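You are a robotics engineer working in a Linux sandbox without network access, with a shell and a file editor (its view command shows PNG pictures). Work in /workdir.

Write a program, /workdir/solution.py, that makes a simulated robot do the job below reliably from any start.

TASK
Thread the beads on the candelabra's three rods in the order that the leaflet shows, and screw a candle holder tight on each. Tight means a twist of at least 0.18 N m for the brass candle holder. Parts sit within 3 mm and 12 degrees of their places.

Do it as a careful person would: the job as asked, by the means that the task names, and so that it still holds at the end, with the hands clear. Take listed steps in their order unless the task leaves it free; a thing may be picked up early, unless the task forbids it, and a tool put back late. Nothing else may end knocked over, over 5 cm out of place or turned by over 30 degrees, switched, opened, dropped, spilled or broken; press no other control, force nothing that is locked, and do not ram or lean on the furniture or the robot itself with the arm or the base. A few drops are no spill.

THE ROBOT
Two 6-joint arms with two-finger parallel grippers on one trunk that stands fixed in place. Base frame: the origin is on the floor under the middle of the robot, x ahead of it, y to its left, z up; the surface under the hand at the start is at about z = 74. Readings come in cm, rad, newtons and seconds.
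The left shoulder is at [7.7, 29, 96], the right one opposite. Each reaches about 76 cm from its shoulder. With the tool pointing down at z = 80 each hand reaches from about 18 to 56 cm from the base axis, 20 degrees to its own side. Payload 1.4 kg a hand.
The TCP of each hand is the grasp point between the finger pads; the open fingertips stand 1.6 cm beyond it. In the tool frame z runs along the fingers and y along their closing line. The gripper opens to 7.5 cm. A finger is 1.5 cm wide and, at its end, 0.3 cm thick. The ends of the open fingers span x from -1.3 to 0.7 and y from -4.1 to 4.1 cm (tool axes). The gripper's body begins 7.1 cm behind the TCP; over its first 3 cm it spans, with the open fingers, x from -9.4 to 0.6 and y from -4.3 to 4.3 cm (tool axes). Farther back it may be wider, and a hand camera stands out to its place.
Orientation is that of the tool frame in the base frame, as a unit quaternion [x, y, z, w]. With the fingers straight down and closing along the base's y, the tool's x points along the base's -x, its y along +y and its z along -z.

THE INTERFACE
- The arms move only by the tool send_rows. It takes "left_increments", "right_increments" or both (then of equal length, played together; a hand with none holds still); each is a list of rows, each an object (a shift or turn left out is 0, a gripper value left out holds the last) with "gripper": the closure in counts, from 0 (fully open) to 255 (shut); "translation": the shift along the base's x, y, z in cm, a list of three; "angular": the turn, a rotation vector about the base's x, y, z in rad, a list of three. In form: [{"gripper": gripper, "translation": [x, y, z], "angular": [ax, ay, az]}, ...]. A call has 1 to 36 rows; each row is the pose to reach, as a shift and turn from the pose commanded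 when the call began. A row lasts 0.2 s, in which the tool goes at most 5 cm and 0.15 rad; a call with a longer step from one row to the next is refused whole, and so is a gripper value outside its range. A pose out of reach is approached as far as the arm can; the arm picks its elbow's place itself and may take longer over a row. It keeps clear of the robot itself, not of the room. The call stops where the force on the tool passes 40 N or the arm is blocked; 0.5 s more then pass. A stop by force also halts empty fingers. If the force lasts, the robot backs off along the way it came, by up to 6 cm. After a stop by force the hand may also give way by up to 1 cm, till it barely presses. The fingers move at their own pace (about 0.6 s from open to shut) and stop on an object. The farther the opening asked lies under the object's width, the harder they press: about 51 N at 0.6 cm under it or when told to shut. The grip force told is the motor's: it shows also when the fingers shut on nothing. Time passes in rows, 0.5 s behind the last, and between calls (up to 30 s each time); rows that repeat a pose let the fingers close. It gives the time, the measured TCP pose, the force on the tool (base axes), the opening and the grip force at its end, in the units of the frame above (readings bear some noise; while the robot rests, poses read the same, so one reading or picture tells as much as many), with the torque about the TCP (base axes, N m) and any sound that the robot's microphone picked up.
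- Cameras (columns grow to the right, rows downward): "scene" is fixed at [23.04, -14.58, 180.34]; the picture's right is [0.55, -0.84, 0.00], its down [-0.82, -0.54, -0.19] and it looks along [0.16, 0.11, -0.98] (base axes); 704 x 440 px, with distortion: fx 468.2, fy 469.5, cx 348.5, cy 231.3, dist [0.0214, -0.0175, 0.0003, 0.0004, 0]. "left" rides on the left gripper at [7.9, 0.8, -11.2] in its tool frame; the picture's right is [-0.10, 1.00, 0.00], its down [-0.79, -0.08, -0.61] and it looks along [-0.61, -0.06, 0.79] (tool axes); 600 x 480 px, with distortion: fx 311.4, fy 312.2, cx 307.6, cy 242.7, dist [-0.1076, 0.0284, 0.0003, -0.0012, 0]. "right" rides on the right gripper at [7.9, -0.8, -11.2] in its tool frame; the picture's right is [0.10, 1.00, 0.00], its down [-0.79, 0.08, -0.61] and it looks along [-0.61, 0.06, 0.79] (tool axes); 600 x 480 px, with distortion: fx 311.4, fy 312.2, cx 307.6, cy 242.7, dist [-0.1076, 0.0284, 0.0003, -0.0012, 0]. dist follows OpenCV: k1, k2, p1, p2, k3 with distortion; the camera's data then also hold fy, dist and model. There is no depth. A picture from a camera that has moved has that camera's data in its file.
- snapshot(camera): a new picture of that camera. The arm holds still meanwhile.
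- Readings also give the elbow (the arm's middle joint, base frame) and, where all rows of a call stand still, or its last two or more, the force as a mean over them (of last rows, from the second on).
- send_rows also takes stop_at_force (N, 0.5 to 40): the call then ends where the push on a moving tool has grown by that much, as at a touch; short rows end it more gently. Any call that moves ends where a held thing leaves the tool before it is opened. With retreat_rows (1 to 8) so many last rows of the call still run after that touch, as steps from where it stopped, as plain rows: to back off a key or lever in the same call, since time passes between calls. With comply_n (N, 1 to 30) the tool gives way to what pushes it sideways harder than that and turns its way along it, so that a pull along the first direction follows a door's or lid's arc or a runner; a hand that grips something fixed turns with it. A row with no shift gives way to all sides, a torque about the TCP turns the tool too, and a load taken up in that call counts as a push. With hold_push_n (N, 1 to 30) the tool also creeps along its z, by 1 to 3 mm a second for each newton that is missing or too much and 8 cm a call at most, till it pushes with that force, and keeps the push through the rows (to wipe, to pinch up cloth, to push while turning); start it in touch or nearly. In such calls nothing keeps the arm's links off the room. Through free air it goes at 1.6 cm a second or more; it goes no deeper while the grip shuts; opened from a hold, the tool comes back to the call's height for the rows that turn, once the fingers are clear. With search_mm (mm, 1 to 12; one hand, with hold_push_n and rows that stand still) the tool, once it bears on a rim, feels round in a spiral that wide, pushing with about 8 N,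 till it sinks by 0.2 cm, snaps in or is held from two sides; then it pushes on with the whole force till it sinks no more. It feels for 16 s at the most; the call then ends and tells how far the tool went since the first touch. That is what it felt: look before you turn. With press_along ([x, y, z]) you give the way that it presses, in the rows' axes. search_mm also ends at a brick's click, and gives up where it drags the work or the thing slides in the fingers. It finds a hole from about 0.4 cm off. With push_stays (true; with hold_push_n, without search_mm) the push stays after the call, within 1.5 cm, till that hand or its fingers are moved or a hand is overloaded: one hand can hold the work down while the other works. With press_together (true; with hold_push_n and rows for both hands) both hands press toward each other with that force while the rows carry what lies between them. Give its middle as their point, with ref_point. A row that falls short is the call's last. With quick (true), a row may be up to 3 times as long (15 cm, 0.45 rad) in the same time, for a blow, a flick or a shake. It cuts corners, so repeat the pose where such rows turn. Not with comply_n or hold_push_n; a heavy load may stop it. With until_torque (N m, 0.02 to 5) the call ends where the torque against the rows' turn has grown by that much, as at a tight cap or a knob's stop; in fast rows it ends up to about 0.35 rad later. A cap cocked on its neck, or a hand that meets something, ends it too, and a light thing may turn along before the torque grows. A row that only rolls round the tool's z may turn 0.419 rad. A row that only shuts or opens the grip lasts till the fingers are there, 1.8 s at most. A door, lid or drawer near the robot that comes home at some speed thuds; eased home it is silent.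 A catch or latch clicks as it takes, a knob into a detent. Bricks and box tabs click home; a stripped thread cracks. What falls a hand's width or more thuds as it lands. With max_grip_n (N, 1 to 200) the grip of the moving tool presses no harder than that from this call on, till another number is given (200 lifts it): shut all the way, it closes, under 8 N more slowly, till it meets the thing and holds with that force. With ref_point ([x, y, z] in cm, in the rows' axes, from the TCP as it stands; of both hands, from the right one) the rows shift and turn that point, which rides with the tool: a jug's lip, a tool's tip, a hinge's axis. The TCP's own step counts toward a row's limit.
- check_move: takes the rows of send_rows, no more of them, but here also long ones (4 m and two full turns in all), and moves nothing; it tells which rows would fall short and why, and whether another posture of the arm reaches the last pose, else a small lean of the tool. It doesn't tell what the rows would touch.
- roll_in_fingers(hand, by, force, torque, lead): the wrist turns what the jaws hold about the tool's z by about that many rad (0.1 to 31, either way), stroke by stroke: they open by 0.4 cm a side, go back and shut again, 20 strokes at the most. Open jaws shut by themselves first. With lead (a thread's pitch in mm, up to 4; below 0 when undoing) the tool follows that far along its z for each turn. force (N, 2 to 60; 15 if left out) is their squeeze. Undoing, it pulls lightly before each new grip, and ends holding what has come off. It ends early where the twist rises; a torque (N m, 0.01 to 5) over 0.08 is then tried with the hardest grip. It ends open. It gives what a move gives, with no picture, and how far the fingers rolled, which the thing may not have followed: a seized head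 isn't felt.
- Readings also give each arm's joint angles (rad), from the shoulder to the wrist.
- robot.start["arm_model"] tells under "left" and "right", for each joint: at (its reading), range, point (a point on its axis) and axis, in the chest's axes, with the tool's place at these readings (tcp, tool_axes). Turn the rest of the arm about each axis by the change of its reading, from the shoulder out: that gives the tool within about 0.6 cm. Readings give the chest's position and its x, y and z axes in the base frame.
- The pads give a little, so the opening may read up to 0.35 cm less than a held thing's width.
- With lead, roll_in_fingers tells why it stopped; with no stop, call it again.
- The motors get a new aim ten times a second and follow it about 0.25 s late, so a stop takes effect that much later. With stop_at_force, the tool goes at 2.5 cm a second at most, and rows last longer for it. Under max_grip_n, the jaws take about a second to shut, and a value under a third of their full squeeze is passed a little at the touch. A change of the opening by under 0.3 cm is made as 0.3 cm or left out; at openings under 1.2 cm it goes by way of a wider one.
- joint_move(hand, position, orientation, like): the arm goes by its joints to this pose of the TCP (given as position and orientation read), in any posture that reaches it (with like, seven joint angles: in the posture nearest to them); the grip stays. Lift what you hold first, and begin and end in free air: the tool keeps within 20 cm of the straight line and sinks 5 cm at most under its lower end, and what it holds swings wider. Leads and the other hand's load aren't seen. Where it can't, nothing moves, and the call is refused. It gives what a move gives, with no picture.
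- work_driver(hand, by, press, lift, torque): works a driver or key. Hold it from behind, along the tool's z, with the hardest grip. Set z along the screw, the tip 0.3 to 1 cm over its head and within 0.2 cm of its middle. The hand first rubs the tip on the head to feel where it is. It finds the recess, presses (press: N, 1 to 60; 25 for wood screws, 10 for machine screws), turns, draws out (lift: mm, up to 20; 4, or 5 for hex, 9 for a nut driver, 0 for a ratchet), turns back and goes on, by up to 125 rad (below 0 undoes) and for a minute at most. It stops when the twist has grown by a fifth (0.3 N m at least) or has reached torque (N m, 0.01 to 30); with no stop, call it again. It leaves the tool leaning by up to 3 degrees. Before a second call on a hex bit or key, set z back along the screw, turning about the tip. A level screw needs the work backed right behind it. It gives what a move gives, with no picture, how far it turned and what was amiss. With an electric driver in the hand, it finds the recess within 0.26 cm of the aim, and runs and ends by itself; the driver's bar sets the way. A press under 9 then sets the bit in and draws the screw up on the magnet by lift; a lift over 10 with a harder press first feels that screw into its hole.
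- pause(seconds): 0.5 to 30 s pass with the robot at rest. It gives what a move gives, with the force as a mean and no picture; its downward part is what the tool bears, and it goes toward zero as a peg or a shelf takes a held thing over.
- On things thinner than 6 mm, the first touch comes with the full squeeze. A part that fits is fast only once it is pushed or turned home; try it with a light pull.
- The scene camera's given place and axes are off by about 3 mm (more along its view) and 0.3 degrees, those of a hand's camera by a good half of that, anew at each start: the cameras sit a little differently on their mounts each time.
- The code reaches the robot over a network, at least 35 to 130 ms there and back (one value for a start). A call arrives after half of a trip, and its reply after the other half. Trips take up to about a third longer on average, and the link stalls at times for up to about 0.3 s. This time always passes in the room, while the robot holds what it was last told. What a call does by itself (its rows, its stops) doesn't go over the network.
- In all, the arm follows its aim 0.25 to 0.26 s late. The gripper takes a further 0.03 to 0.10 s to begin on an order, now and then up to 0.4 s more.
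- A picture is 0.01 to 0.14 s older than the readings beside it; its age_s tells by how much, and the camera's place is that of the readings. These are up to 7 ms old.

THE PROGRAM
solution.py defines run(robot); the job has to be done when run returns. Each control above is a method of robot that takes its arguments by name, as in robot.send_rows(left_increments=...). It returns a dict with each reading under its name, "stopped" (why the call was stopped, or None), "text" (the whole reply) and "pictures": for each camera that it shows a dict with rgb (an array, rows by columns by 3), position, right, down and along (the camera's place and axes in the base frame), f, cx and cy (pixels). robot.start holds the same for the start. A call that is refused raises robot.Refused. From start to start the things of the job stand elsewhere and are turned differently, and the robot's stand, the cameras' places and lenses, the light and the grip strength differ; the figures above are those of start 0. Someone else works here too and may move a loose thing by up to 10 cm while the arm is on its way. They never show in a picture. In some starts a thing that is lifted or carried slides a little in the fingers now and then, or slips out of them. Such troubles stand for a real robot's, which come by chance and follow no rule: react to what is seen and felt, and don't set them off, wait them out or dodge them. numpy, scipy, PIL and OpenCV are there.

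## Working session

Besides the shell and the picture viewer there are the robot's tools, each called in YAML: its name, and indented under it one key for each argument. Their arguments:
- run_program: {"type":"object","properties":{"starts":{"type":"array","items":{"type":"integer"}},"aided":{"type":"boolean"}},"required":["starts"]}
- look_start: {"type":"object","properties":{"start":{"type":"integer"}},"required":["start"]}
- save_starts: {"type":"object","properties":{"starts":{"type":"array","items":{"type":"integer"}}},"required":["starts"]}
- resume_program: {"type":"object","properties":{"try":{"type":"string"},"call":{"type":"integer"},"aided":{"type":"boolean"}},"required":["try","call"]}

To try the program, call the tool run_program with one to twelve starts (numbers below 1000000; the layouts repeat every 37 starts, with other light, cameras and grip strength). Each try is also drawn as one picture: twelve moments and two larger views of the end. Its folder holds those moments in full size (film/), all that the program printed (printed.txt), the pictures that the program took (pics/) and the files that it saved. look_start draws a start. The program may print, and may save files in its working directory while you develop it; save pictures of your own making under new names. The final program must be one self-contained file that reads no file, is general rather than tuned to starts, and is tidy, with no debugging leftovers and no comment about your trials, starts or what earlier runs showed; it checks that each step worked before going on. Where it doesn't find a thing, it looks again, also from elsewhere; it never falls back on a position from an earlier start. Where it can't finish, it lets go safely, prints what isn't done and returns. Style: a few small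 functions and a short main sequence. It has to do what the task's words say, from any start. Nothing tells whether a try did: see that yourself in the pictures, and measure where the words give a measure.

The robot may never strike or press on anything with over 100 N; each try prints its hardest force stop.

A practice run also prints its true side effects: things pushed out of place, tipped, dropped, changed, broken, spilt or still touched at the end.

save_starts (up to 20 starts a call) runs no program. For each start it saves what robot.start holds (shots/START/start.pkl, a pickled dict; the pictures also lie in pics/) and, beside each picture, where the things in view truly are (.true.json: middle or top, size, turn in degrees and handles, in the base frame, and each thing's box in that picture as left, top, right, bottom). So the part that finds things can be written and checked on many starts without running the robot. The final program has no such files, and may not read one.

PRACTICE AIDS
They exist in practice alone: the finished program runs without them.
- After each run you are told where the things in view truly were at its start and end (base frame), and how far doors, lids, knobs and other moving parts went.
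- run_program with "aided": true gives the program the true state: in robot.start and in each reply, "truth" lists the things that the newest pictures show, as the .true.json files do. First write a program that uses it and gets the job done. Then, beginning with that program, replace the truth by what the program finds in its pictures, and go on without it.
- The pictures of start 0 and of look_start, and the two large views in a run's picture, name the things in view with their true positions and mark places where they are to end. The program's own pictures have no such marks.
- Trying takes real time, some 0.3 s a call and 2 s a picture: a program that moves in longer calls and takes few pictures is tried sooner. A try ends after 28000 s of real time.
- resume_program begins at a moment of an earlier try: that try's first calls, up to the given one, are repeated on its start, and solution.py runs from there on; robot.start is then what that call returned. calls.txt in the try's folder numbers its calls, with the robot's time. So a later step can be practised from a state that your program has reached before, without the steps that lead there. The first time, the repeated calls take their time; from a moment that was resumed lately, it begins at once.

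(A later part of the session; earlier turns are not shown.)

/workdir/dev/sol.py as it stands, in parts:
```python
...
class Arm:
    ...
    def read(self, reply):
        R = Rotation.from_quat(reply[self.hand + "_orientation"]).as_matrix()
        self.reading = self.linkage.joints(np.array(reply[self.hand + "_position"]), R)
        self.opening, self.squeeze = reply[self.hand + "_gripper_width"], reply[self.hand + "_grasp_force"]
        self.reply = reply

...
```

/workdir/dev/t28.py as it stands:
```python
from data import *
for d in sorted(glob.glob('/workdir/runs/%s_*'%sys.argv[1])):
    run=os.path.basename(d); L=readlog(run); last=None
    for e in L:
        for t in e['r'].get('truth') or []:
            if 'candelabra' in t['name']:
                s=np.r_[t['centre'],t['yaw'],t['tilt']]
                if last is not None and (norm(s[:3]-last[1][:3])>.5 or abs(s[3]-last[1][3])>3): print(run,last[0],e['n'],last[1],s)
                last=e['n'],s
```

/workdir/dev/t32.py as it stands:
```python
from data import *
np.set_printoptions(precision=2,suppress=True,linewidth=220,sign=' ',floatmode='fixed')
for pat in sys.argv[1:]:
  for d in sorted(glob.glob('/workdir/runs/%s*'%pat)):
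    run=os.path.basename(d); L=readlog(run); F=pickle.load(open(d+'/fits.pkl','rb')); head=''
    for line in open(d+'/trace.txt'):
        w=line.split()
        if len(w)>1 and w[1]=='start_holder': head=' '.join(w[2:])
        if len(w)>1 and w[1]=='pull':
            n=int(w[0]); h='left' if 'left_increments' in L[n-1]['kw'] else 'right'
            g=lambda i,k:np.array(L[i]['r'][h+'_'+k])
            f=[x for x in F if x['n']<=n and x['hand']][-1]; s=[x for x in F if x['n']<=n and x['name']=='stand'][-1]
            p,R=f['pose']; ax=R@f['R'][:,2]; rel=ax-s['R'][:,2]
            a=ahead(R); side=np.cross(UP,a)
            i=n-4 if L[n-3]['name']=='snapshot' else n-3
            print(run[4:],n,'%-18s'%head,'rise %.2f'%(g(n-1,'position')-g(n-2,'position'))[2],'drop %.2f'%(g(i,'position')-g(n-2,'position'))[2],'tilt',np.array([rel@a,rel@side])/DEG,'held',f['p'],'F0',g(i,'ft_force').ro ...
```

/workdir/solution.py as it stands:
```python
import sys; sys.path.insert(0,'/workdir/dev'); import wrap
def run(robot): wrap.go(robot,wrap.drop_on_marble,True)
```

run_program:
  starts: [67,43,49,68,71,54,65,55,45,125,39,47]
  aided: true

```text
start 67: the program ran to its end; ended at 882 s after 860 calls; force stops 0; side effects: none; picture: runs/033_start67/film.png
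truly, at the start (base frame, cm): candelabra base middle [50.6, 5.5, 83.5], turned -84.0 degrees; gold spacer bead middle [57.5, 11.2, 75.6], turned 101.0 degrees; large teal bead middle [35.3, -22.7, 76.6], turned -43.0 degrees; pink faceted bead middle [44.7, -11.9, 76.0], turned 14.0 degrees; large cream pearl middle [36.6, 37.2, 76.1], turned -84.0 degrees; purple barrel bead middle [62.7, -19.7, 76.4], turned 31.0 degrees; gold spacer bead middle [34.1, 21.4, 75.6], turned -131.0 degrees; purple barrel bead middle [61.9, -11.7, 76.4], turned -119.0 degrees; large cream pearl middle [48.5, 37.7, 76.1], turned 1.0 degrees; large teal bead middle [37.0, -14.1, 76.6], turned -121.0 degrees; large cream pearl middle [53.3, 29.4, 76.1], turned -84.0 degrees; pink faceted bead middle [42.3, -27.5, 76.0], turned -115.0 degrees; gold spacer bead middle [57.9, -15.4, 75.6], turned 153.0 degrees; gold spacer bead middle [51.6, -14.6, 75.6], turned -30.0 degrees; large teal bead middle [46.6, 23.7, 76.6], turned 155.0 degrees; pink faceted bead middle [32.5, 29.9, 76.0], turned -83.0 degrees
truly, at the end (base frame, cm): candelabra base middle [50.8, 5.5, 83.5], turned -84.0 degrees; gold spacer bead middle [49.9, 13.2, 77.8], turned 79.0 degrees; large teal bead middle [50.8, 5.5, 84.5], turned 16.0 degrees; pink faceted bead middle [49.9, 13.2, 82.3], turned 43.0 degrees; large cream pearl middle [50.8, 5.4, 87.1], turned -88.0 degrees; purple barrel bead middle [49.9, 13.2, 86.6], turned 55.0 degrees; gold spacer bead middle [50.7, 5.4, 77.8], turned -93.0 degrees; purple barrel bead middle [51.7, -2.3, 86.6], turned -98.0 degrees; large cream pearl middle [50.8, 5.5, 82.0], turned -43.0 degrees; large teal bead middle [51.6, -2.3, 79.9], turned -143.0 degrees; large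 cream pearl middle [49.9, 13.2, 84.2], turned -93.0 degrees; pink faceted bead middle [51.6, -2.3, 82.3], turned -92.0 degrees; gold spacer bead middle [50.8, 5.4, 90.5], turned 176.0 degrees; gold spacer bead middle [51.6, -2.3, 77.8], turned -14.0 degrees; large teal bead middle [49.9, 13.2, 79.9], turned 149.0 degrees; pink faceted bead middle [50.8, 5.5, 89.0], turned -178.0 degrees
stacks [6, 8, 6] real 2380 cpu 53

start 43: the program ran to its end; ended at 1124 s after 977 calls; force stops 0; side effects: none; picture: runs/033_start43/film.png
truly, at the start (base frame, cm): candelabra base middle [52.0, -4.7, 83.5], turned -99.0 degrees; gold spacer bead middle [62.0, 1.5, 75.6], turned 126.0 degrees; large teal bead middle [48.4, -25.4, 76.6], turned -113.0 degrees; pink faceted bead middle [36.5, -25.3, 76.0], turned -78.0 degrees; large cream pearl middle [49.7, 33.5, 75.2], turned -173.0 degrees; purple barrel bead middle [54.7, -37.6, 76.4], turned 149.0 degrees; gold spacer bead middle [34.7, 13.7, 75.0], turned 129.0 degrees; purple barrel bead middle [31.4, -33.8, 76.4], turned -59.0 degrees; large cream pearl middle [64.3, 22.2, 76.1], turned 52.0 degrees; large teal bead middle [54.9, -24.1, 76.6], turned -127.0 degrees; large cream pearl middle [55.5, 17.8, 76.2], turned 62.0 degrees; pink faceted bead middle [31.9, -21.1, 76.0], turned -43.0 degrees; gold spacer bead middle [49.1, -32.4, 75.6], turned -113.0 degrees; gold spacer bead middle [30.0, -29.3, 75.6], turned 108.0 degrees; large teal bead middle [53.1, 12.3, 76.6], turned -99.0 degrees; pink faceted bead middle [44.7, 30.5, 76.0], turned -170.0 degrees
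truly, at the end (base frame, cm): candelabra base middle [52.0, -4.7, 83.5], turned -99.0 degrees; gold spacer bead middle [50.8, -12.3, 77.8], turned 148.0 degrees; large teal bead middle [52.1, -4.7, 84.5], turned -92.0 degrees; pink faceted bead middle [50.8, -12.3, 82.3], turned -70.0 degrees; large cream pearl middle [52.0, -4.7, 87.1], turned -95.0 degrees; purple barrel bead middle [52.0, -4.6, 79.7], turned -174.0 degrees; gold spacer bead middle [52.0, -4.7, 90.5], turned 19.0 degrees; purple barrel bead middle [50.8, -12.3, 86.6], turned 43.0 degrees; large cream pearl middle [50.8, -12.3, 84.2], turned 28.0 degrees; large teal bead middle [50.8, -12.4, 79.9], turned -120.0 degrees; large cream pearl middle [53.3, 3.0, 84.2], turned 64.0 degrees; pink faceted bead middle [52.0, -4.7, 89.0], turned -103.0 degrees; gold spacer bead middle [53.2, 3.0, 77.8], turned -98.0 degrees; gold spacer bead middle [52.0, -4.6, 77.8], turned -147.0 degrees; large teal bead middle [53.3, 3.0, 79.9], turned -114.0 degrees; pink faceted bead middle [53.2, 3.0, 82.3], turned 160.0 degrees
stacks [6, 8, 6] real 2699 cpu 90

start 49: the program ran to its end; ended at 999 s after 867 calls; force stops 0; side effects: none; picture: runs/033_start49/film.png
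truly, at the start (base frame, cm): candelabra base middle [50.9, -4.8, 83.5], turned -79.0 degrees; gold spacer bead middle [58.4, 5.8, 75.6], turned -172.0 degrees; large teal bead middle [60.0, -30.2, 76.6], turned 94.0 degrees; pink faceted bead middle [39.5, -26.5, 76.0], turned 19.0 degrees; large cream pearl middle [28.4, 25.5, 76.1], turned -54.0 degrees; purple barrel bead middle [46.8, -22.5, 76.4], turned -117.0 degrees; gold spacer bead middle [45.1, 18.0, 75.6], turned -79.0 degrees; purple barrel bead middle [36.6, -31.0, 76.4], turned 19.0 degrees; large cream pearl middle [41.1, 18.8, 76.1], turned -157.0 degrees; large teal bead middle [53.0, -36.7, 76.6], turned 113.0 degrees; large cream pearl middle [51.5, 19.2, 76.1], turned -79.0 degrees; pink faceted bead middle [43.3, -31.0, 76.0], turned -139.0 degrees; gold spacer bead middle [43.2, -35.2, 75.6], turned 116.0 degrees; large teal bead middle [46.0, 13.3, 76.6], turned 43.0 degrees; pink faceted bead middle [40.7, 32.9, 74.9], turned 161.0 degrees; large cream pearl middle [50.2, -31.4, 76.1], turned 24.0 degrees
truly, at the end (base frame, cm): candelabra base middle [50.9, -4.7, 83.5], turned -79.0 degrees; gold spacer bead middle [49.5, 3.0, 77.8], turned -178.0 degrees; large teal bead middle [50.9, -4.6, 84.5], turned 115.0 degrees; pink faceted bead middle [50.9, -4.7, 89.0], turned 41.0 degrees; large cream pearl middle [50.9, -4.6, 87.1], turned -9.0 degrees; purple barrel bead middle [49.5, 3.0, 86.6], turned -95.0 degrees; gold spacer bead middle [50.9, -4.7, 90.5], turned -102.0 degrees; large teal bead middle [52.3, -12.4, 79.9], turned 136.0 degrees; large cream pearl middle [49.5, 3.0, 84.2], turned -95.0 degrees; gold spacer bead middle [52.3, -12.3, 77.8], turned 141.0 degrees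; gold spacer bead middle [50.9, -4.7, 77.8], turned -146.0 degrees; large teal bead middle [49.4, 3.0, 79.9], turned 58.0 degrees; pink faceted bead middle [49.4, 3.0, 82.3], turned 160.0 degrees; large cream pearl middle [50.9, -4.6, 82.0], turned 53.0 degrees; purple barrel bead middle [50.9, -4.7, 79.7], turned -65.0 degrees; brass candle holder middle [50.9, -4.7, 93.3], turned 164.0 degrees
769 the right arm stopped: stopped in row 4 (right hand): the held thing left the tool; the commanded po
stacks [6, 8, 6] real 2463 cpu 63

start 68: the program ran to its end; ended at 1121 s after 997 calls; force stops 0; side effects: none; picture: runs/033_start68/film.png
truly, at the start (base frame, cm): candelabra base middle [53.1, -4.3, 83.5], turned -89.0 degrees; gold spacer bead middle [62.0, 13.9, 75.6], turned 66.0 degrees; large teal bead middle [50.9, -24.5, 76.6], turned -65.0 degrees; pink faceted bead middle [47.7, -36.5, 76.0], turned -19.0 degrees; large cream pearl middle [51.7, 33.1, 75.2], turned -172.0 degrees; purple barrel bead middle [61.8, -21.5, 76.4], turned 163.0 degrees; gold spacer bead middle [51.2, 19.1, 75.6], turned -89.0 degrees; purple barrel bead middle [40.7, -23.5, 76.4], turned -2.0 degrees; large cream pearl middle [35.9, 22.7, 76.2], turned 40.0 degrees; large teal bead middle [37.2, -31.0, 76.6], turned 14.0 degrees; large cream pearl middle [63.8, 23.2, 75.1], turned -58.0 degrees; pink faceted bead middle [47.6, -30.1, 76.0], turned -131.0 degrees; gold spacer bead middle [33.1, -25.1, 74.5], turned -120.0 degrees; gold spacer bead middle [56.5, -24.3, 75.6], turned -163.0 degrees; large teal bead middle [42.2, 9.7, 76.6], turned -118.0 degrees; pink faceted bead middle [45.6, 33.5, 74.9], turned 49.0 degrees
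truly, at the end (base frame, cm): candelabra base middle [53.1, -4.3, 83.5], turned -89.0 degrees; gold spacer bead middle [53.0, -4.4, 90.5], turned 44.0 degrees; large teal bead middle [53.2, -12.1, 79.9], turned -58.0 degrees; pink faceted bead middle [53.1, -12.1, 82.3], turned 1.0 degrees; large cream pearl middle [53.0, -4.3, 87.1], turned 43.0 degrees; purple barrel bead middle [52.9, 3.5, 86.6], turned 180.0 degrees; gold spacer bead middle [53.0, 3.5, 77.8], turned -105.0 degrees; purple barrel bead middle [53.2, -12.1, 86.6], turned 10.0 degrees; large cream pearl middle [52.9, 3.5, 84.2], turned 76.0 degrees; large teal bead middle [53.0, -4.3, 84.5], turned 90.0 degrees; large cream pearl middle [53.1, -12.1, 84.2], turned -95.0 degrees; pink faceted bead middle [53.0, -4.3, 89.0], turned -107.0 degrees; gold spacer bead middle [53.2, -12.1, 77.8], turned -105.0 degrees; gold spacer bead middle [53.0, -4.3, 77.8], turned -139.0 degrees; large teal bead middle [52.9, 3.5, 79.9], turned -132.0 degrees; pink faceted bead middle [52.9, 3.4, 82.3], turned 64.0 degrees
603 found no pearl that can be taken
stacks [6, 8, 6] real 2788 cpu 99

start 71: the program ran to its end; ended at 849 s after 829 calls; force stops 0; side effects: none; picture: runs/033_start71/film.png
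truly, at the start (base frame, cm): candelabra base middle [48.9, -2.0, 83.5], turned -77.0 degrees; gold spacer bead middle [58.4, -9.7, 75.6], turned 49.0 degrees; large teal bead middle [36.0, -27.9, 76.6], turned -178.0 degrees; pink faceted bead middle [59.4, -18.8, 76.0], turned 123.0 degrees; large cream pearl middle [41.1, 36.3, 75.1], turned -71.0 degrees; purple barrel bead middle [53.9, -33.6, 76.4], turned -73.0 degrees; gold spacer bead middle [44.5, 13.4, 75.6], turned -45.0 degrees; purple barrel bead middle [63.2, -24.8, 76.4], turned -58.0 degrees; large cream pearl middle [28.1, 20.3, 76.1], turned -152.0 degrees; large teal bead middle [64.6, -30.2, 76.6], turned -71.0 degrees; large cream pearl middle [27.7, 12.5, 76.2], turned 45.0 degrees; pink faceted bead middle [58.9, -28.0, 76.0], turned -119.0 degrees; gold spacer bead middle [53.0, -19.8, 75.6], turned -115.0 degrees; gold spacer bead middle [43.2, -32.9, 75.6], turned -81.0 degrees; large teal bead middle [36.9, 18.6, 76.6], turned -116.0 degrees; pink faceted bead middle [31.8, 33.1, 74.9], turned 15.0 degrees
truly, at the end (base frame, cm): candelabra base middle [48.9, -2.0, 83.5], turned -77.0 degrees; gold spacer bead middle [47.1, 5.6, 77.8], turned 64.0 degrees; large teal bead middle [50.6, -9.6, 79.9], turned -171.0 degrees; pink faceted bead middle [50.6, -9.7, 82.3], turned 134.0 degrees; large cream pearl middle [47.2, 5.6, 84.2], turned -74.0 degrees; purple barrel bead middle [47.1, 5.6, 86.6], turned -35.0 degrees; gold spacer bead middle [48.9, -2.0, 90.5], turned -60.0 degrees; purple barrel bead middle [50.5, -9.6, 86.6], turned -31.0 degrees; large cream pearl middle [48.9, -2.0, 87.1], turned 156.0 degrees; large teal bead middle [48.9, -2.0, 84.5], turned -65.0 degrees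; large cream pearl middle [48.9, -2.0, 82.0], turned 8.0 degrees; pink faceted bead middle [47.2, 5.6, 82.3], turned -94.0 degrees; gold spacer bead middle [48.8, -2.0, 77.8], turned -99.0 degrees; gold spacer bead middle [50.6, -9.6, 77.8], turned -58.0 degrees; large teal bead middle [47.2, 5.6, 79.9], turned -116.0 degrees; pink faceted bead middle [48.9, -2.0, 89.0], turned 42.0 degrees
stacks [6, 8, 6] real 2233 cpu 61

start 54: the program ran to its end; ended at 1036 s after 928 calls; force stops 0; side effects: none; picture: runs/033_start54/film.png
truly, at the start (base frame, cm): candelabra base middle [39.6, -4.5, 83.5], turned -88.0 degrees; gold spacer bead middle [48.8, -3.5, 75.6], turned -98.0 degrees; large teal bead middle [47.9, -23.6, 76.6], turned -89.0 degrees; pink faceted bead middle [34.0, -33.8, 76.0], turned 174.0 degrees; large cream pearl middle [26.6, 26.6, 76.1], turned -53.0 degrees; purple barrel bead middle [43.6, -34.5, 76.4], turned -76.0 degrees; gold spacer bead middle [22.7, 4.1, 75.6], turned 141.0 degrees; purple barrel bead middle [24.0, -27.1, 76.4], turned 96.0 degrees; large cream pearl middle [22.0, 19.6, 76.1], turned -16.0 degrees; large teal bead middle [23.6, -34.5, 76.6], turned -163.0 degrees; large cream pearl middle [39.5, 13.4, 76.1], turned 150.0 degrees; pink faceted bead middle [48.0, -36.4, 76.0], turned 109.0 degrees; gold spacer bead middle [37.9, -33.3, 75.6], turned 77.0 degrees; gold spacer bead middle [52.1, -34.6, 74.5], turned 158.0 degrees; large teal bead middle [29.1, 5.7, 76.6], turned 109.0 degrees; pink faceted bead middle [47.6, 32.7, 74.9], turned 96.0 degrees
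truly, at the end (base frame, cm): candelabra base middle [40.5, -5.5, 83.5], turned -88.0 degrees; gold spacer bead middle [40.7, -13.3, 77.8], turned -133.0 degrees; large teal bead middle [40.3, 2.2, 79.9], turned -44.0 degrees; pink faceted bead middle [40.8, -13.3, 82.3], turned -165.0 degrees; large cream pearl middle [40.5, -5.5, 87.1], turned -166.0 degrees; purple barrel bead middle [40.5, -5.6, 79.7], turned -32.0 degrees; gold spacer bead middle [40.5, -5.6, 77.8], turned 90.0 degrees; purple barrel bead middle [40.8, -13.3, 86.6], turned 54.0 degrees; large cream pearl middle [40.8, -13.3, 84.2], turned -91.0 degrees; large teal bead middle [40.5, -5.5, 84.5], turned 159.0 degrees; large cream pearl middle [40.2, 2.2, 84.2], turned 136.0 degrees; pink faceted bead middle [40.3, 2.3, 82.3], turned 169.0 degrees; gold spacer bead middle [40.2, 2.3, 77.8], turned 135.0 degrees; gold spacer bead middle [40.5, -5.5, 90.5], turned -158.0 degrees; large teal bead middle [40.8, -13.4, 79.9], turned 37.0 degrees; pink faceted bead middle [40.5, -5.5, 89.0], turned -16.0 degrees
141 thud
783 a candle holder is not where it was seen
test drop
811 test drop
stacks [6, 8, 6] real 2582 cpu 82

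start 65: the program ran to its end; ended at 1121 s after 1011 calls; force stops 0; side effects: none; picture: runs/033_start65/film.png
truly, at the start (base frame, cm): candelabra base middle [53.8, 4.5, 83.5], turned -92.0 degrees; gold spacer bead middle [59.5, 19.2, 75.6], turned 110.0 degrees; large teal bead middle [65.8, -24.7, 75.5], turned 72.0 degrees; pink faceted bead middle [52.3, -10.1, 76.0], turned -31.0 degrees; large cream pearl middle [43.0, 44.7, 75.1], turned -4.0 degrees; purple barrel bead middle [63.6, -19.5, 76.4], turned 51.0 degrees; gold spacer bead middle [34.5, -4.8, 75.0], turned 48.0 degrees; purple barrel bead middle [52.0, -24.1, 76.4], turned 104.0 degrees; large cream pearl middle [63.0, 46.2, 75.1], turned 153.0 degrees; large teal bead middle [46.1, -22.3, 76.6], turned -91.0 degrees; large cream pearl middle [36.1, 28.3, 76.2], turned -116.0 degrees; pink faceted bead middle [37.9, -19.2, 76.0], turned -71.0 degrees; gold spacer bead middle [51.2, -16.3, 75.6], turned -109.0 degrees; gold spacer bead middle [38.1, -9.8, 75.6], turned -51.0 degrees; large teal bead middle [41.9, 28.2, 76.6], turned 157.0 degrees; pink faceted bead middle [52.2, 45.4, 74.9], turned -40.0 degrees
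truly, at the end (base frame, cm): candelabra base middle [53.8, 4.4, 83.5], turned -92.0 degrees; gold spacer bead middle [53.5, -3.3, 77.8], turned 147.0 degrees; large teal bead middle [53.8, 4.4, 84.5], turned 87.0 degrees; pink faceted bead middle [54.1, 12.2, 82.3], turned -61.0 degrees; large cream pearl middle [53.8, 4.4, 87.1], turned -114.0 degrees; purple barrel bead middle [53.5, -3.4, 86.6], turned 67.0 degrees; gold spacer bead middle [53.8, 4.4, 90.5], turned 91.0 degrees; purple barrel bead middle [54.0, 12.2, 86.6], turned 101.0 degrees; large cream pearl middle [53.7, 4.5, 82.0], turned 146.0 degrees; large teal bead middle [53.5, -3.4, 79.9], turned -69.0 degrees; large cream pearl middle [53.5, -3.3, 84.2], turned 163.0 degrees; pink faceted bead middle [53.5, -3.4, 82.3], turned -93.0 degrees; gold spacer bead middle [53.8, 4.4, 77.8], turned -94.0 degrees; gold spacer bead middle [54.0, 12.2, 77.8], turned -13.0 degrees; large teal bead middle [54.0, 12.2, 79.9], turned 145.0 degrees; pink faceted bead middle [53.7, 4.4, 89.0], turned -31.0 degrees
76 the fingers missed a gold spacer
915 the left arm stopped: stopped in row 4 (left hand): the held thing left the tool; the commanded pose
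stacks [6, 8, 6] real 2695 cpu 87

start 55: the program ran to its end; ended at 984 s after 966 calls; force stops 0; side effects: none; picture: runs/033_start55/film.png
truly, at the start (base frame, cm): candelabra base middle [61.1, -6.3, 83.5], turned -101.0 degrees; gold spacer bead middle [69.8, 3.4, 75.6], turned 20.0 degrees; large teal bead middle [51.9, -29.7, 76.6], turned 57.0 degrees; pink faceted bead middle [42.1, -20.6, 76.0], turned -33.0 degrees; large cream pearl middle [54.3, 31.9, 75.1], turned 115.0 degrees; purple barrel bead middle [47.0, -31.2, 76.4], turned 168.0 degrees; gold spacer bead middle [44.5, 5.8, 75.6], turned -79.0 degrees; purple barrel bead middle [60.1, -35.4, 76.4], turned 127.0 degrees; large cream pearl middle [52.7, 21.7, 76.1], turned -160.0 degrees; large teal bead middle [40.5, -31.6, 76.6], turned 81.0 degrees; large cream pearl middle [65.5, 11.1, 76.1], turned -125.0 degrees; pink faceted bead middle [68.1, -34.6, 74.9], turned -12.0 degrees; gold spacer bead middle [52.6, -37.3, 75.6], turned 84.0 degrees; gold spacer bead middle [47.9, -22.0, 75.6], turned 48.0 degrees; large teal bead middle [57.6, 17.2, 76.6], turned -146.0 degrees; pink faceted bead middle [62.5, 31.0, 74.9], turned -37.0 degrees
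truly, at the end (base frame, cm): candelabra base middle [61.1, -6.4, 83.5], turned -102.0 degrees; gold spacer bead middle [61.1, -6.4, 90.5], turned 33.0 degrees; large teal bead middle [61.1, -6.4, 84.5], turned 64.0 degrees; pink faceted bead middle [62.6, 1.2, 82.3], turned -15.0 degrees; large cream pearl middle [61.1, -6.4, 87.1], turned 154.0 degrees; purple barrel bead middle [59.5, -14.0, 86.6], turned 169.0 degrees; gold spacer bead middle [62.6, 1.3, 77.8], turned -104.0 degrees; purple barrel bead middle [61.1, -6.4, 79.7], turned 122.0 degrees; large cream pearl middle [62.6, 1.3, 84.2], turned -180.0 degrees; large teal bead middle [59.6, -14.1, 79.9], turned 140.0 degrees; large cream pearl middle [59.6, -14.0, 84.2], turned -167.0 degrees; pink faceted bead middle [59.6, -14.0, 82.3], turned 5.0 degrees; gold spacer bead middle [61.1, -6.4, 77.8], turned 114.0 degrees; gold spacer bead middle [59.6, -14.0, 77.8], turned 63.0 degrees; large teal bead middle [62.6, 1.2, 79.9], turned -167.0 degrees; pink faceted bead middle [61.1, -6.4, 89.0], turned -7.0 degrees
243 a teal bead is not where it was seen
stacks [6, 8, 6] real 2738 cpu 61

start 45: the program ran to its end; ended at 1212 s after 1120 calls; force stops 0; side effects: none; picture: runs/033_start45/film.png
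truly, at the start (base frame, cm): candelabra base middle [41.7, 1.2, 83.5], turned 9.0 degrees; gold spacer bead middle [45.5, 27.1, 75.6], turned -81.0 degrees; large teal bead middle [28.6, -14.9, 76.6], turned -4.0 degrees; pink faceted bead middle [45.1, -9.3, 76.0], turned 9.0 degrees; large cream pearl middle [35.8, 48.2, 75.1], turned -99.0 degrees; purple barrel bead middle [52.7, -16.4, 76.4], turned 106.0 degrees; gold spacer bead middle [23.6, 26.8, 75.6], turned 15.0 degrees; purple barrel bead middle [33.1, -12.0, 76.4], turned 17.0 degrees; large cream pearl middle [48.2, 36.7, 76.2], turned -121.0 degrees; large teal bead middle [50.5, -10.1, 76.6], turned -29.0 degrees; large cream pearl middle [25.8, 5.8, 76.2], turned -135.0 degrees; pink faceted bead middle [60.7, -12.5, 74.9], turned 20.0 degrees; gold spacer bead middle [34.4, -19.9, 75.6], turned 1.0 degrees; gold spacer bead middle [56.2, -20.5, 75.6], turned -163.0 degrees; large teal bead middle [36.5, 29.7, 76.6], turned 90.0 degrees; pink faceted bead middle [44.8, 43.7, 76.0], turned 17.0 degrees
truly, at the end (base frame, cm): candelabra base middle [41.7, 1.3, 83.5], turned 9.0 degrees; gold spacer bead middle [49.3, 2.5, 77.8], turned -89.0 degrees; large teal bead middle [41.7, 1.3, 84.5], turned 78.0 degrees; pink faceted bead middle [33.9, 0.2, 82.3], turned 45.0 degrees; large cream pearl middle [41.7, 1.3, 87.1], turned 170.0 degrees; purple barrel bead middle [41.6, 1.3, 79.7], turned 134.0 degrees; gold spacer bead middle [41.7, 1.3, 90.5], turned -105.0 degrees; purple barrel bead middle [49.4, 2.5, 86.6], turned 46.0 degrees; large cream pearl middle [41.6, 1.2, 82.0], turned -146.0 degrees; large teal bead middle [49.3, 2.5, 79.9], turned -31.0 degrees; large cream pearl middle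 [49.4, 2.4, 84.2], turned -53.0 degrees; pink faceted bead middle [41.7, 1.3, 89.0], turned 41.0 degrees; gold spacer bead middle [34.0, 0.1, 77.8], turned 54.0 degrees; gold spacer bead middle [41.6, 1.3, 77.8], turned -110.0 degrees; large teal bead middle [34.0, 0.1, 79.9], turned 31.0 degrees; pink faceted bead middle [49.3, 2.5, 82.3], turned -19.0 degrees
test drop
951 test drop
stacks [6, 8, 6] real 2861 cpu 104

start 125: the program ran to its end; ended at 1191 s after 1101 calls; force stops 0; side effects: none; picture: runs/033_start125/film.png
truly, at the start (base frame, cm): candelabra base middle [50.1, 18.5, 83.5], turned -77.0 degrees; gold spacer bead middle [57.1, 28.4, 75.6], turned -29.0 degrees; large teal bead middle [41.1, -2.8, 76.6], turned 90.0 degrees; pink faceted bead middle [45.7, -11.3, 76.0], turned -33.0 degrees; large cream pearl middle [49.5, 55.5, 75.1], turned -90.0 degrees; purple barrel bead middle [30.4, -3.0, 75.3], turned -179.0 degrees; gold spacer bead middle [29.1, 29.7, 75.6], turned 153.0 degrees; purple barrel bead middle [57.3, -1.7, 76.4], turned -177.0 degrees; large cream pearl middle [31.4, 42.6, 76.2], turned 52.0 degrees; large teal bead middle [62.3, -1.0, 76.6], turned -98.0 degrees; large cream pearl middle [54.8, 48.2, 75.1], turned 69.0 degrees; pink faceted bead middle [50.1, 1.3, 76.0], turned 116.0 degrees; gold spacer bead middle [53.3, -9.0, 75.6], turned -37.0 degrees; large teal bead middle [36.4, 31.1, 76.6], turned 64.0 degrees; pink faceted bead middle [27.0, 50.2, 75.3], turned -127.0 degrees; large cream pearl middle [38.3, -9.4, 76.2], turned -22.0 degrees
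truly, at the end (base frame, cm): candelabra base middle [50.1, 18.6, 83.5], turned -77.0 degrees; gold spacer bead middle [48.4, 26.2, 77.8], turned -21.0 degrees; large teal bead middle [50.2, 18.6, 84.6], turned -143.0 degrees; pink faceted bead middle [51.8, 10.9, 82.3], turned 44.0 degrees; large cream pearl middle [50.2, 18.6, 87.1], turned 174.0 degrees; purple barrel bead middle [50.1, 18.5, 79.7], turned -85.0 degrees; gold spacer bead middle [50.2, 18.6, 77.8], turned 70.0 degrees; purple barrel bead middle [51.8, 11.1, 86.6], turned -147.0 degrees; large cream pearl middle [50.2, 18.6, 82.0], turned 7.0 degrees; large teal bead middle [51.8, 10.9, 79.9], turned -77.0 degrees; large cream pearl middle [51.9, 11.0, 84.2], turned 39.0 degrees; pink faceted bead middle [48.5, 26.2, 82.3], turned 146.0 degrees; gold spacer bead middle [51.8, 11.0, 77.8], turned 0.0 degrees; gold spacer bead middle [50.1, 18.6, 90.5], turned 170.0 degrees; large teal bead middle [48.4, 26.3, 79.9], turned 102.0 degrees; pink faceted bead middle [50.1, 18.6, 89.0], turned 133.0 degrees
230 a teal bead is not where it was seen
727 the fingers did not get round a pearl
stacks [6, 8, 6] real 2768 cpu 107

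start 39: the program ran to its end; ended at 1171 s after 1031 calls; force stops 0; side effects: none; picture: runs/033_start39/film.png
truly, at the start (base frame, cm): candelabra base middle [46.0, -3.8, 83.5], turned -85.0 degrees; gold spacer bead middle [52.6, 11.5, 75.6], turned -145.0 degrees; large teal bead middle [54.4, -21.7, 76.6], turned 36.0 degrees; pink faceted bead middle [58.0, -28.9, 76.0], turned 42.0 degrees; large cream pearl middle [29.5, 28.7, 76.1], turned -45.0 degrees; purple barrel bead middle [34.5, -27.7, 76.4], turned 85.0 degrees; gold spacer bead middle [25.6, 1.1, 75.0], turned 34.0 degrees; purple barrel bead middle [49.1, -35.7, 76.4], turned 130.0 degrees; large cream pearl middle [39.9, 33.2, 75.1], turned -55.0 degrees; large teal bead middle [37.1, -34.1, 76.6], turned 124.0 degrees; large cream pearl middle [48.8, 20.1, 76.1], turned -85.0 degrees; pink faceted bead middle [47.2, -24.9, 76.0], turned -82.0 degrees; gold spacer bead middle [28.8, -22.1, 75.6], turned 90.0 degrees; gold spacer bead middle [44.9, -34.0, 75.6], turned 7.0 degrees; large teal bead middle [36.4, 16.8, 76.6], turned -109.0 degrees; pink faceted bead middle [50.9, 34.0, 74.9], turned 3.0 degrees
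truly, at the end (base frame, cm): candelabra base middle [46.1, -3.8, 83.5], turned -84.0 degrees; gold spacer bead middle [45.4, 4.0, 77.8], turned -145.0 degrees; large teal bead middle [46.9, -11.5, 79.9], turned 46.0 degrees; pink faceted bead middle [46.8, -11.5, 82.3], turned 62.0 degrees; large cream pearl middle [46.1, -3.7, 87.1], turned -157.0 degrees; purple barrel bead middle [46.9, -11.5, 86.6], turned 101.0 degrees; gold spacer bead middle [46.1, -3.8, 90.5], turned 55.0 degrees; purple barrel bead middle [46.1, -3.8, 79.7], turned 169.0 degrees; large cream pearl middle [46.1, -3.8, 82.0], turned -22.0 degrees; large teal bead middle [46.1, -3.7, 84.5], turned 162.0 degrees; large cream pearl middle [45.4, 4.0, 84.2], turned -90.0 degrees; pink faceted bead middle [45.3, 4.0, 82.3], turned -59.0 degrees; gold spacer bead middle [46.9, -11.5, 77.8], turned 68.0 degrees; gold spacer bead middle [46.0, -3.8, 77.8], turned 45.0 degrees; large teal bead middle [45.4, 4.0, 79.9], turned -106.0 degrees; pink faceted bead middle [46.1, -3.8, 89.0], turned 26.0 degrees
149 thud
test drop
870 test drop
stacks [6, 8, 6] real 2797 cpu 106

start 47: the program ran to its end; ended at 1033 s after 923 calls; force stops 0; side effects: none; picture: runs/033_start47/film.png
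truly, at the start (base frame, cm): candelabra base middle [44.1, 7.6, 83.5], turned -88.0 degrees; gold spacer bead middle [51.7, 13.5, 75.6], turned 26.0 degrees; large teal bead middle [28.6, -19.5, 76.6], turned 91.0 degrees; pink faceted bead middle [27.9, -10.7, 76.0], turned 176.0 degrees; large cream pearl middle [29.5, 43.5, 75.1], turned -105.0 degrees; purple barrel bead middle [28.3, -24.5, 76.4], turned 60.0 degrees; gold spacer bead middle [25.1, 21.2, 75.6], turned 176.0 degrees; purple barrel bead middle [48.1, -12.2, 76.4], turned 91.0 degrees; large cream pearl middle [38.3, 37.1, 76.2], turned -98.0 degrees; large teal bead middle [53.1, -23.4, 76.6], turned -27.0 degrees; large cream pearl middle [54.5, 38.0, 75.1], turned -78.0 degrees; pink faceted bead middle [33.2, -18.4, 76.0], turned 11.0 degrees; gold spacer bead middle [47.8, -19.8, 75.6], turned -172.0 degrees; gold spacer bead middle [53.8, -16.4, 75.6], turned 83.0 degrees; large teal bead middle [30.1, 29.6, 76.6], turned 16.0 degrees; pink faceted bead middle [33.4, 37.0, 76.0], turned -71.0 degrees
truly, at the end (base frame, cm): candelabra base middle [44.1, 7.6, 83.5], turned -88.0 degrees; gold spacer bead middle [43.8, 15.4, 77.8], turned 3.0 degrees; large teal bead middle [44.1, 7.6, 84.5], turned 177.0 degrees; pink faceted bead middle [43.9, 15.4, 82.3], turned -135.0 degrees; large cream pearl middle [44.1, 7.6, 87.1], turned 125.0 degrees; purple barrel bead middle [44.3, -0.2, 86.6], turned 167.0 degrees; gold spacer bead middle [44.1, 7.5, 90.5], turned -69.0 degrees; purple barrel bead middle [43.8, 15.4, 86.6], turned 115.0 degrees; large cream pearl middle [43.8, 15.5, 84.2], turned -127.0 degrees; large teal bead middle [44.3, -0.1, 79.9], turned -3.0 degrees; large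 cream pearl middle [44.4, -0.3, 84.2], turned -124.0 degrees; pink faceted bead middle [44.4, -0.2, 82.3], turned 28.0 degrees; gold spacer bead middle [44.3, -0.2, 77.8], turned -157.0 degrees; gold spacer bead middle [44.0, 7.6, 77.8], turned 114.0 degrees; large teal bead middle [43.9, 15.4, 79.9], turned -25.0 degrees; pink faceted bead middle [44.1, 7.6, 89.0], turned -60.0 degrees
test drop
793 test drop
stacks [6, 8, 6] real 2697 cpu 86
```

```bash
cd /workdir && cp dev/sol_026.py solution.py; cp dev/sol.py dev/sol_033.py; cd dev; python3 t32.py 033 | cut -c1-80; for d in ../runs/033_*; do awk -v d=${d##*_} '$2=="start_holder"{h=1;k=0} h&&$2=="feel_down"{k++} h&&($2=="is_on"||$2=="!!"){printf "%s ",k; h=0} END{print d}' $d/trace.txt; done | tr '\n' ';'; python3 t28.py 033
```

```text
start125 942 l 0 h37/l27 1.57   rise 0.19 drop 0.13 tilt [-1.32 -0.54] held [ 0.
start125 991 l 2 h22/l33 1.57   rise 0.19 drop -0.05 tilt [-0.74  0.03] held [ 0
start125 1079 l 1 h29/l32 1.57   rise 0.21 drop 0.25 tilt [-0.14 -0.09] held [ 0
start39 786 l 0 h14/l32 1.57   rise 0.13 drop 0.33 tilt [-0.98 -0.22] held [ 0.6
start39 833 r 2 h67/l27 1.57   rise 0.11 drop -0.07 tilt [-1.37  0.33] held [ 0.
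start39 1011 r 1 h82/l36 1.57   rise 0.12 drop -0.10 tilt [-0.80  0.41] held [ 0
start43 792 l 0 h15/l42 1.57   rise 0.17 drop 0.45 tilt [ 0.21 -0.26] held [ 0.7
start43 846 r 2 h67/l37 1.57   rise 0.10 drop -0.06 tilt [-1.16 -0.00] held [ 0.
start43 957 r 1 h75/l42 1.57   rise 0.09 drop -0.17 tilt [-0.09 -0.18] held [ 0.
start45 852 l 0 h14/l36 1.57   rise 0.23 drop 0.46 tilt [-1.37 -0.08] held [ 0.6
start45 911 l 2 h0/l18 1.57    rise 0.09 drop 0.38 tilt [-0.15 -0.86] held [ 0.1
start45 1098 l 1 h7/l32 1.57    rise 0.10 drop 0.36 tilt [-0.76 -0.13] held [ 0.
start47 702 l 0 h22/l22 1.57   rise 0.15 drop -0.02 tilt [-1.36 -0.35] held [ 0.
start47 757 r 2 h82/l32 1.57   rise 0.18 drop 0.29 tilt [-1.11 -0.08] held [ 0.4
start47 900 r 1 h90/l53 1.57   rise 0.27 drop 0.36 tilt [ 0.55 -0.64] held [ 0.7
start49 687 l 0 h14/l37 1.57   rise 0.24 drop 0.06 tilt [-0.61 -0.24] held [ 0.5
start49 736 r 2 h67/l32 1.57   rise 0.08 drop -0.21 tilt [-1.14  0.09] held [ 0.
start49 847 r 1 h75/l41 1.57   rise 0.24 drop -0.18 tilt [-0.97  0.73] held [ 0.
start54 718 l 0 h7/l32 1.57    rise 0.15 drop 0.31 tilt [-0.82 -0.07] held [ 0.6
start54 762 r 2 h75/l27 1.57   rise 0.09 drop 0.00 tilt [-1.05 -0.22] held [ 0.5
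start54 909 r 1 h82/l52 1.57   rise 0.14 drop -0.18 tilt [ 0.14  0.19] held [ 0.
start55 851 l 0 h0/l52 1.05    rise 0.16 drop -0.07 tilt [-0.35  0.68] held [ 0.
start55 897 r 2 h59/l47 1.57   rise 0.23 drop 0.35 tilt [-0.52  0.09] held [ 0.7
start55 947 r 1 h59/l52 1.31   rise 0.32 drop 0.33 tilt [-0.21  0.03] held [ 0.8
start65 797 l 0 h22/l38 1.57   rise 0.18 drop 0.52 tilt [-0.15 -0.32] held [ 0.9
start65 848 r 2 h75/l41 1.57   rise 0.21 drop -0.29 tilt [-0.54 -0.06] held [ 0.
start65 990 l 1 h14/l42 1.57   rise 0.26 drop 0.72 tilt [-0.43 -0.51] held [ 0.8
start67 740 l 0 h22/l32 1.57   rise 0.15 drop 0.48 tilt [-0.93 -0.36] held [ 0.4
start67 790 r 2 h75/l37 1.57   rise 0.19 drop 0.05 tilt [-0.74  0.37] held [ 0.7
start67 838 l 1 h14/l37 1.57   rise 0.13 drop 0.56 tilt [-0.27 -0.17] held [ 0.6
start68 818 l 0 h14/l42 1.57   rise 0.20 drop 0.56 tilt [ 0.23 -0.26] held [ 0.6
start68 870 r 2 h67/l37 1.57   rise 0.22 drop 0.27 tilt [-0.73  0.06] held [ 0.1
start68 978 r 1 h75/l42 1.57   rise 0.24 drop 0.23 tilt [-0.73  0.69] held [ 0.6
start71 710 l 0 h14/l32 1.57   rise 0.11 drop 0.05 tilt [-0.55 -0.68] held [ 0.5
start71 758 r 2 h67/l32 1.57   rise 0.12 drop -0.38 tilt [-1.43 -0.01] held [ 0.
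start71 805 r 1 h75/l38 1.57   rise 0.10 drop -0.48 tilt [-1.57  0.22] held [ 0.
1 1 1 start125;1 1 1 start39;1 1 1 start43;1 2 1 start45;2 1 2 start47;1 1 1 start49;1 1 1 start54;1 1 1 start55;1 1 1 start65;1 1 1 start67;1 1 1 start68;1 1 1 start71;033_start54 807 808 [ 39.6  -4.4  83.5 -88.    0. ] [ 40.   -4.9  83.5 -88.    0. ]
033_start54 808 809 [ 40.   -4.9  83.5 -88.    0. ] [ 40.5  -5.6  83.5 -88.    0. ]
```

```bash
cd /workdir && for s in 54 45 39 47; do echo == $s; awk '/test drop/{f=1} f' runs/033_start$s/trace.txt | grep -v " fit \|done t\|advance\|swing" | cut -c1-150 | head -14; done; echo == 68; awk '$1>=590 && $1<=740' runs/033_start68/trace.txt | grep -v " fit \|done t\|advance" | cut -c1-150 | head -20;  echo == 125; awk '$1>=690 && $1<=860' runs/033_start125/trace.txt | grep -v " fit \|done t\|advance" | cut -c1-150 | head -30
```

```text
== 54
 811    !! TROUBLE test drop
 811   recover cand 1
 812    survey
 862    stock [0, 0, 0, 0, 0, 1] stand [40.5 -5.5 77.1] 2.4
 862    inspect cand@[37.18 -1.87 79.1 ]/0
 871    stock [0, 0, 0, 1, 0, 1] stand [40.5 -5.5 77.1] 2.4 pink@[54.42 -1.32 75.33]/82
 871    pick r cand@[37.21 -1.76 79.1 ]/0 h14/l52 1.00
 883     grip 2.52
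 885    start_holder r 1 h82/l52 1.57
 906     feel_down 0.52 of 0.48, off [-0.04  0.06] F [-2.2, -2.5, 4.5]
 909     pull [ 0.17 -0.15  0.14] asked [1.03 0.54 2.04] [-2.0, -1.9, -5.7]
 914    is_on True
 914   tighten 1
 921    grip 2.52
== 45
 951    !! TROUBLE test drop
 951   recover cand 1
 952    survey
1003    stock [0, 0, 0, 0, 0, 1] stand [41.5  1.5 77.1] -81.0 cand@[38.8  -5.29 77.23]/127
1003    inspect cand@[38.8  -5.29 77.23]/127
1011    stock [0, 0, 0, 0, 0, 1] stand [41.5  1.5 77.1] -81.0 cand@[38.68 -5.34 77.29]/135
1011    pick r cand@[38.68 -5.34 77.29]/135 h-75/l-32 1.00
1022     grip 2.53
1024    put_down r .
1030     feel_down -0.05 of -0.10, off [0.08 0.08] F [4.7, 7.0, -1.2]
1032     inspect cand@[48.43 16.67 77.31]/41
1041     stock [0, 0, 0, 0, 0, 1] stand [41.5  1.5 77.1] -81.0 cand@[48.69 17.13 77.24]/45
1041    pick l cand@[48.69 17.13 77.24]/45 h37/l2 1.00
1051     grip 2.51
== 39
 870    !! TROUBLE test drop
 870   recover cand 1
 871    survey
 921    stock [0, 0, 0, 0, 0, 1] stand [46.  -3.5 77.1] 5.7 cand@[44.6   0.55 79.14]/67
 921    inspect cand@[44.6   0.55 79.14]/67
 929    stock [0, 0, 0, 0, 0, 1] stand [46.  -3.5 77.1] 5.7 cand@[44.61  0.59 79.08]/59
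 929    pick r cand@[44.61  0.59 79.08]/59 h14/l52 -1.50
 937     grip 1.98
 939    put_down r .
 945     feel_down -0.07 of -0.10, off [ 0.2  -0.07] F [-0.1, 0.8, 0.2]
 947     inspect cand@[ 55.14 -31.84  77.15]/56
 955     stock [0, 0, 0, 0, 0, 1] stand [46.  -3.5 77.1] 5.7 cand@[ 55.03 -31.56  77.13]/52
 955    pick r cand@[ 55.03 -31.56  77.13]/52 h-7/l7 1.00
 964     grip 2.50
== 47
 793    !! TROUBLE test drop
 793   recover cand 1
 794    survey
 844    stock [0, 0, 0, 0, 0, 1] stand [44.   8.  77.1] 0.5
 844    inspect cand@[42.15 12.68 79.1 ]/0
 852    stock [0, 0, 0, 0, 0, 1] stand [44.   8.  77.1] 0.5
 852    pick r cand@[42.2  12.68 79.1 ]/0 h22/l52 1.00
 865     grip 2.52
 867    start_holder r 1 h90/l53 1.57
 884     feel_down 0.13 of 0.48, off [0.08 0.01] F [-7.0, -3.8, 2.0]
 897     feel_down 0.45 of 0.48, off [-0.    0.05] F [-0.9, -0.9, 3.7]
 900     pull [0.1  0.   0.27] asked [0.91 0.6  2.59] [4.9, 6.9, -2.8]
 905    is_on True
 905   tighten 1
== 68
 594    is_on True
 594    inspect pear@[51.79 33.15 75.2 ]/74
 603    stock [0, 0, 0, 1, 1, 3] stand [53.11 -4.1  77.06] 1.0 cand@[30.31 -8.67 76.03]/119
 603    !! TROUBLE found no pearl that can be taken
 603   recover pear 1
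 603    survey
 653    stock [0, 1, 0, 1, 1, 3] stand [53.  -4.  77.1] 0.3 pear@[51.73 33.12 75.2 ]/82 cand@[30.37 -8.68 75.84]/105
 653    pick l pear@[51.73 33.12 75.2 ]/82 h105/l-27 0
 662     grip 2.21
 664    put_down l .
 669     feel_down -0.04 of -0.10, off [-0.01 -0.22] F [0.3, -0.6, 1.1]
 671     inspect pear@[ 38.1  -17.59  76.8 ]/1
 680     stock [0, 1, 0, 1, 1, 3] stand [53.  -4.  77.1] 0.3 cand@[30.37 -8.68 75.84]/105
 680    pick r pear@[ 38.14 -17.54  76.17]/0 h-7/l32 0
 689     grip 2.20
 691    thread r 1 h29/l32
 713     feel_down 1.23 of 1.00, off [ 0.09 -0.03] F [2.6, 2.9, 1.1]
 720    is_on True
 720    pick r pink@[ 47.41 -30.12  76.  ]/0 h0/l32 0
 729     grip 2.43
== 125
 702     feel_down 1.36 of 1.00, off [0.09 0.07] F [3.2, -1.3, 0.3]
 708    is_on True
 708    inspect pear@[49.48 55.53 75.2 ]/67
 716    stock [0, 1, 0, 1, 1, 3] stand [50.11 18.62 77.09] 12.6 pink@[27.08 50.16 75.29]/59 cand@[31.08  6.77 76.03]/52
 716    pick l pear@[49.61 55.67 75.07]/0 h97/l22 0
 727     !! TROUBLE the fingers did not get round a pearl
 727   recover pear 1
 728    inspect pear@[49.51 55.51 74.89]/0
 736    stock [0, 1, 0, 1, 1, 3] stand [50.11 18.62 77.09] 12.6 pink@[27.08 50.16 75.29]/59 cand@[31.08  6.77 76.03]/52
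 736    pick l pear@[49.61 55.59 75.07]/0 h82/l37 0
 743     grip 2.28
 745    thread l 1 h-14/l37
 764     feel_down 1.25 of 1.00, off [0.01 0.02] F [0.2, -0.1, 1.6]
 771    is_on True
 771    inspect pink@[27.08 50.16 75.29]/59
 779    stock [0, 0, 0, 1, 1, 3] stand [50.16 18.61 77.06] 12.6 pink@[27.01 50.21 75.17]/45 cand@[31.08  6.77 76.03]/52
 779    pick l pink@[27.01 50.21 75.17]/45 h97/l-17 0
 788     grip 2.53
 790    put_down l .
 797     feel_down 0.07 of -0.10, off [-0.1  -0.01] F [2.2, -0.3, 0.3]
 799     inspect pink@[46.92 42.04 75.9 ]/0
 807     stock [0, 0, 0, 1, 1, 3] stand [50.16 18.61 77.06] 12.6 cand@[31.08  6.77 76.03]/52
 807    pick l pink@[46.9  41.67 76.  ]/0 h14/l27 0
 815     grip 2.47
 817    thread l 1 h-14/l27
 835     feel_down 1.17 of 1.00, off [-0.02  0.02] F [5.2, -1.6, 1.4]
 841    is_on True
 841    inspect gold@[67.97 -7.91 74.55]/0
 850    stock [0, 0, 0, 0, 1, 3] stand [50.25 18.72 76.88] 12.6 gold@[67.58 -7.95 74.81]/22 cand@[31.08  6.77 76.03]/52
 850    pick r gold@[67.58 -7.95 74.81]/22 h7/l42 0
```

```bash
cd /workdir && cp dev/sol.py solution.py && sed -n 1,32p solution.py && grep -n "print(\|open(\|pickle\|truth\|import " solution.py && grep -n -i "trial\|start [0-9]\|earlier run\|debug\|todo\b" solution.py; grep -n "  # " solution.py | sed 's/.*  # /# /' | cut -c1-140; python3 -c "import ast;ast.parse(open('/workdir/solution.py').read())"; ls runs | sed 's/.*start//' | sort -n | uniq | tail -5
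```

```text
"""Thread the beads on the candelabra's rods and screw the candle holders tight.

Lengths are in cm, angles in rad, and places in the robot's base frame.
"""
import contextlib
import copy
import itertools
from operator import itemgetter

import cv2
import numpy as np
from scipy.ndimage import gaussian_filter1d, maximum_filter1d
from scipy.optimize import least_squares
from scipy.spatial.distance import cdist
from scipy.spatial.transform import Rotation

UP = np.array([0.0, 0.0, 1.0])
DEG = np.pi / 180


class Trouble(Exception):
    """A step did not work."""


def norm(v):
    return np.linalg.norm(v, axis=-1)


def unit(v):
    return np.asarray(v, float) / np.maximum(norm(v), 1e-9)[..., None]


5:import contextlib
6:import copy
7:import itertools
8:from operator import itemgetter
10:import cv2
11:import numpy as np
12:from scipy.ndimage import gaussian_filter1d, maximum_filter1d
13:from scipy.optimize import least_squares
14:from scipy.spatial.distance import cdist
15:from scipy.spatial.transform import Rotation
1602:        print(f"Stopped because {trouble}. Not done:")
1604:            print(f"  {kind.name} on the {('left', 'middle', 'right')[rod]} rod")
# N cm / rad
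# their means and spreads
# directions all round, the upright one first
# reach, z, lean, yaw, heading
# the tool pose being tried, and those at which something went wrong
# a part that may have moved, and the places seen from nearby
# whether a new survey is due, and a part was held over its rod
# where along its axis a candle holder is gripped
# of holding a part at these places between the fingers
# along the line of sight, where the camera judges a place worst
# N m
133
134
136
144
147
```

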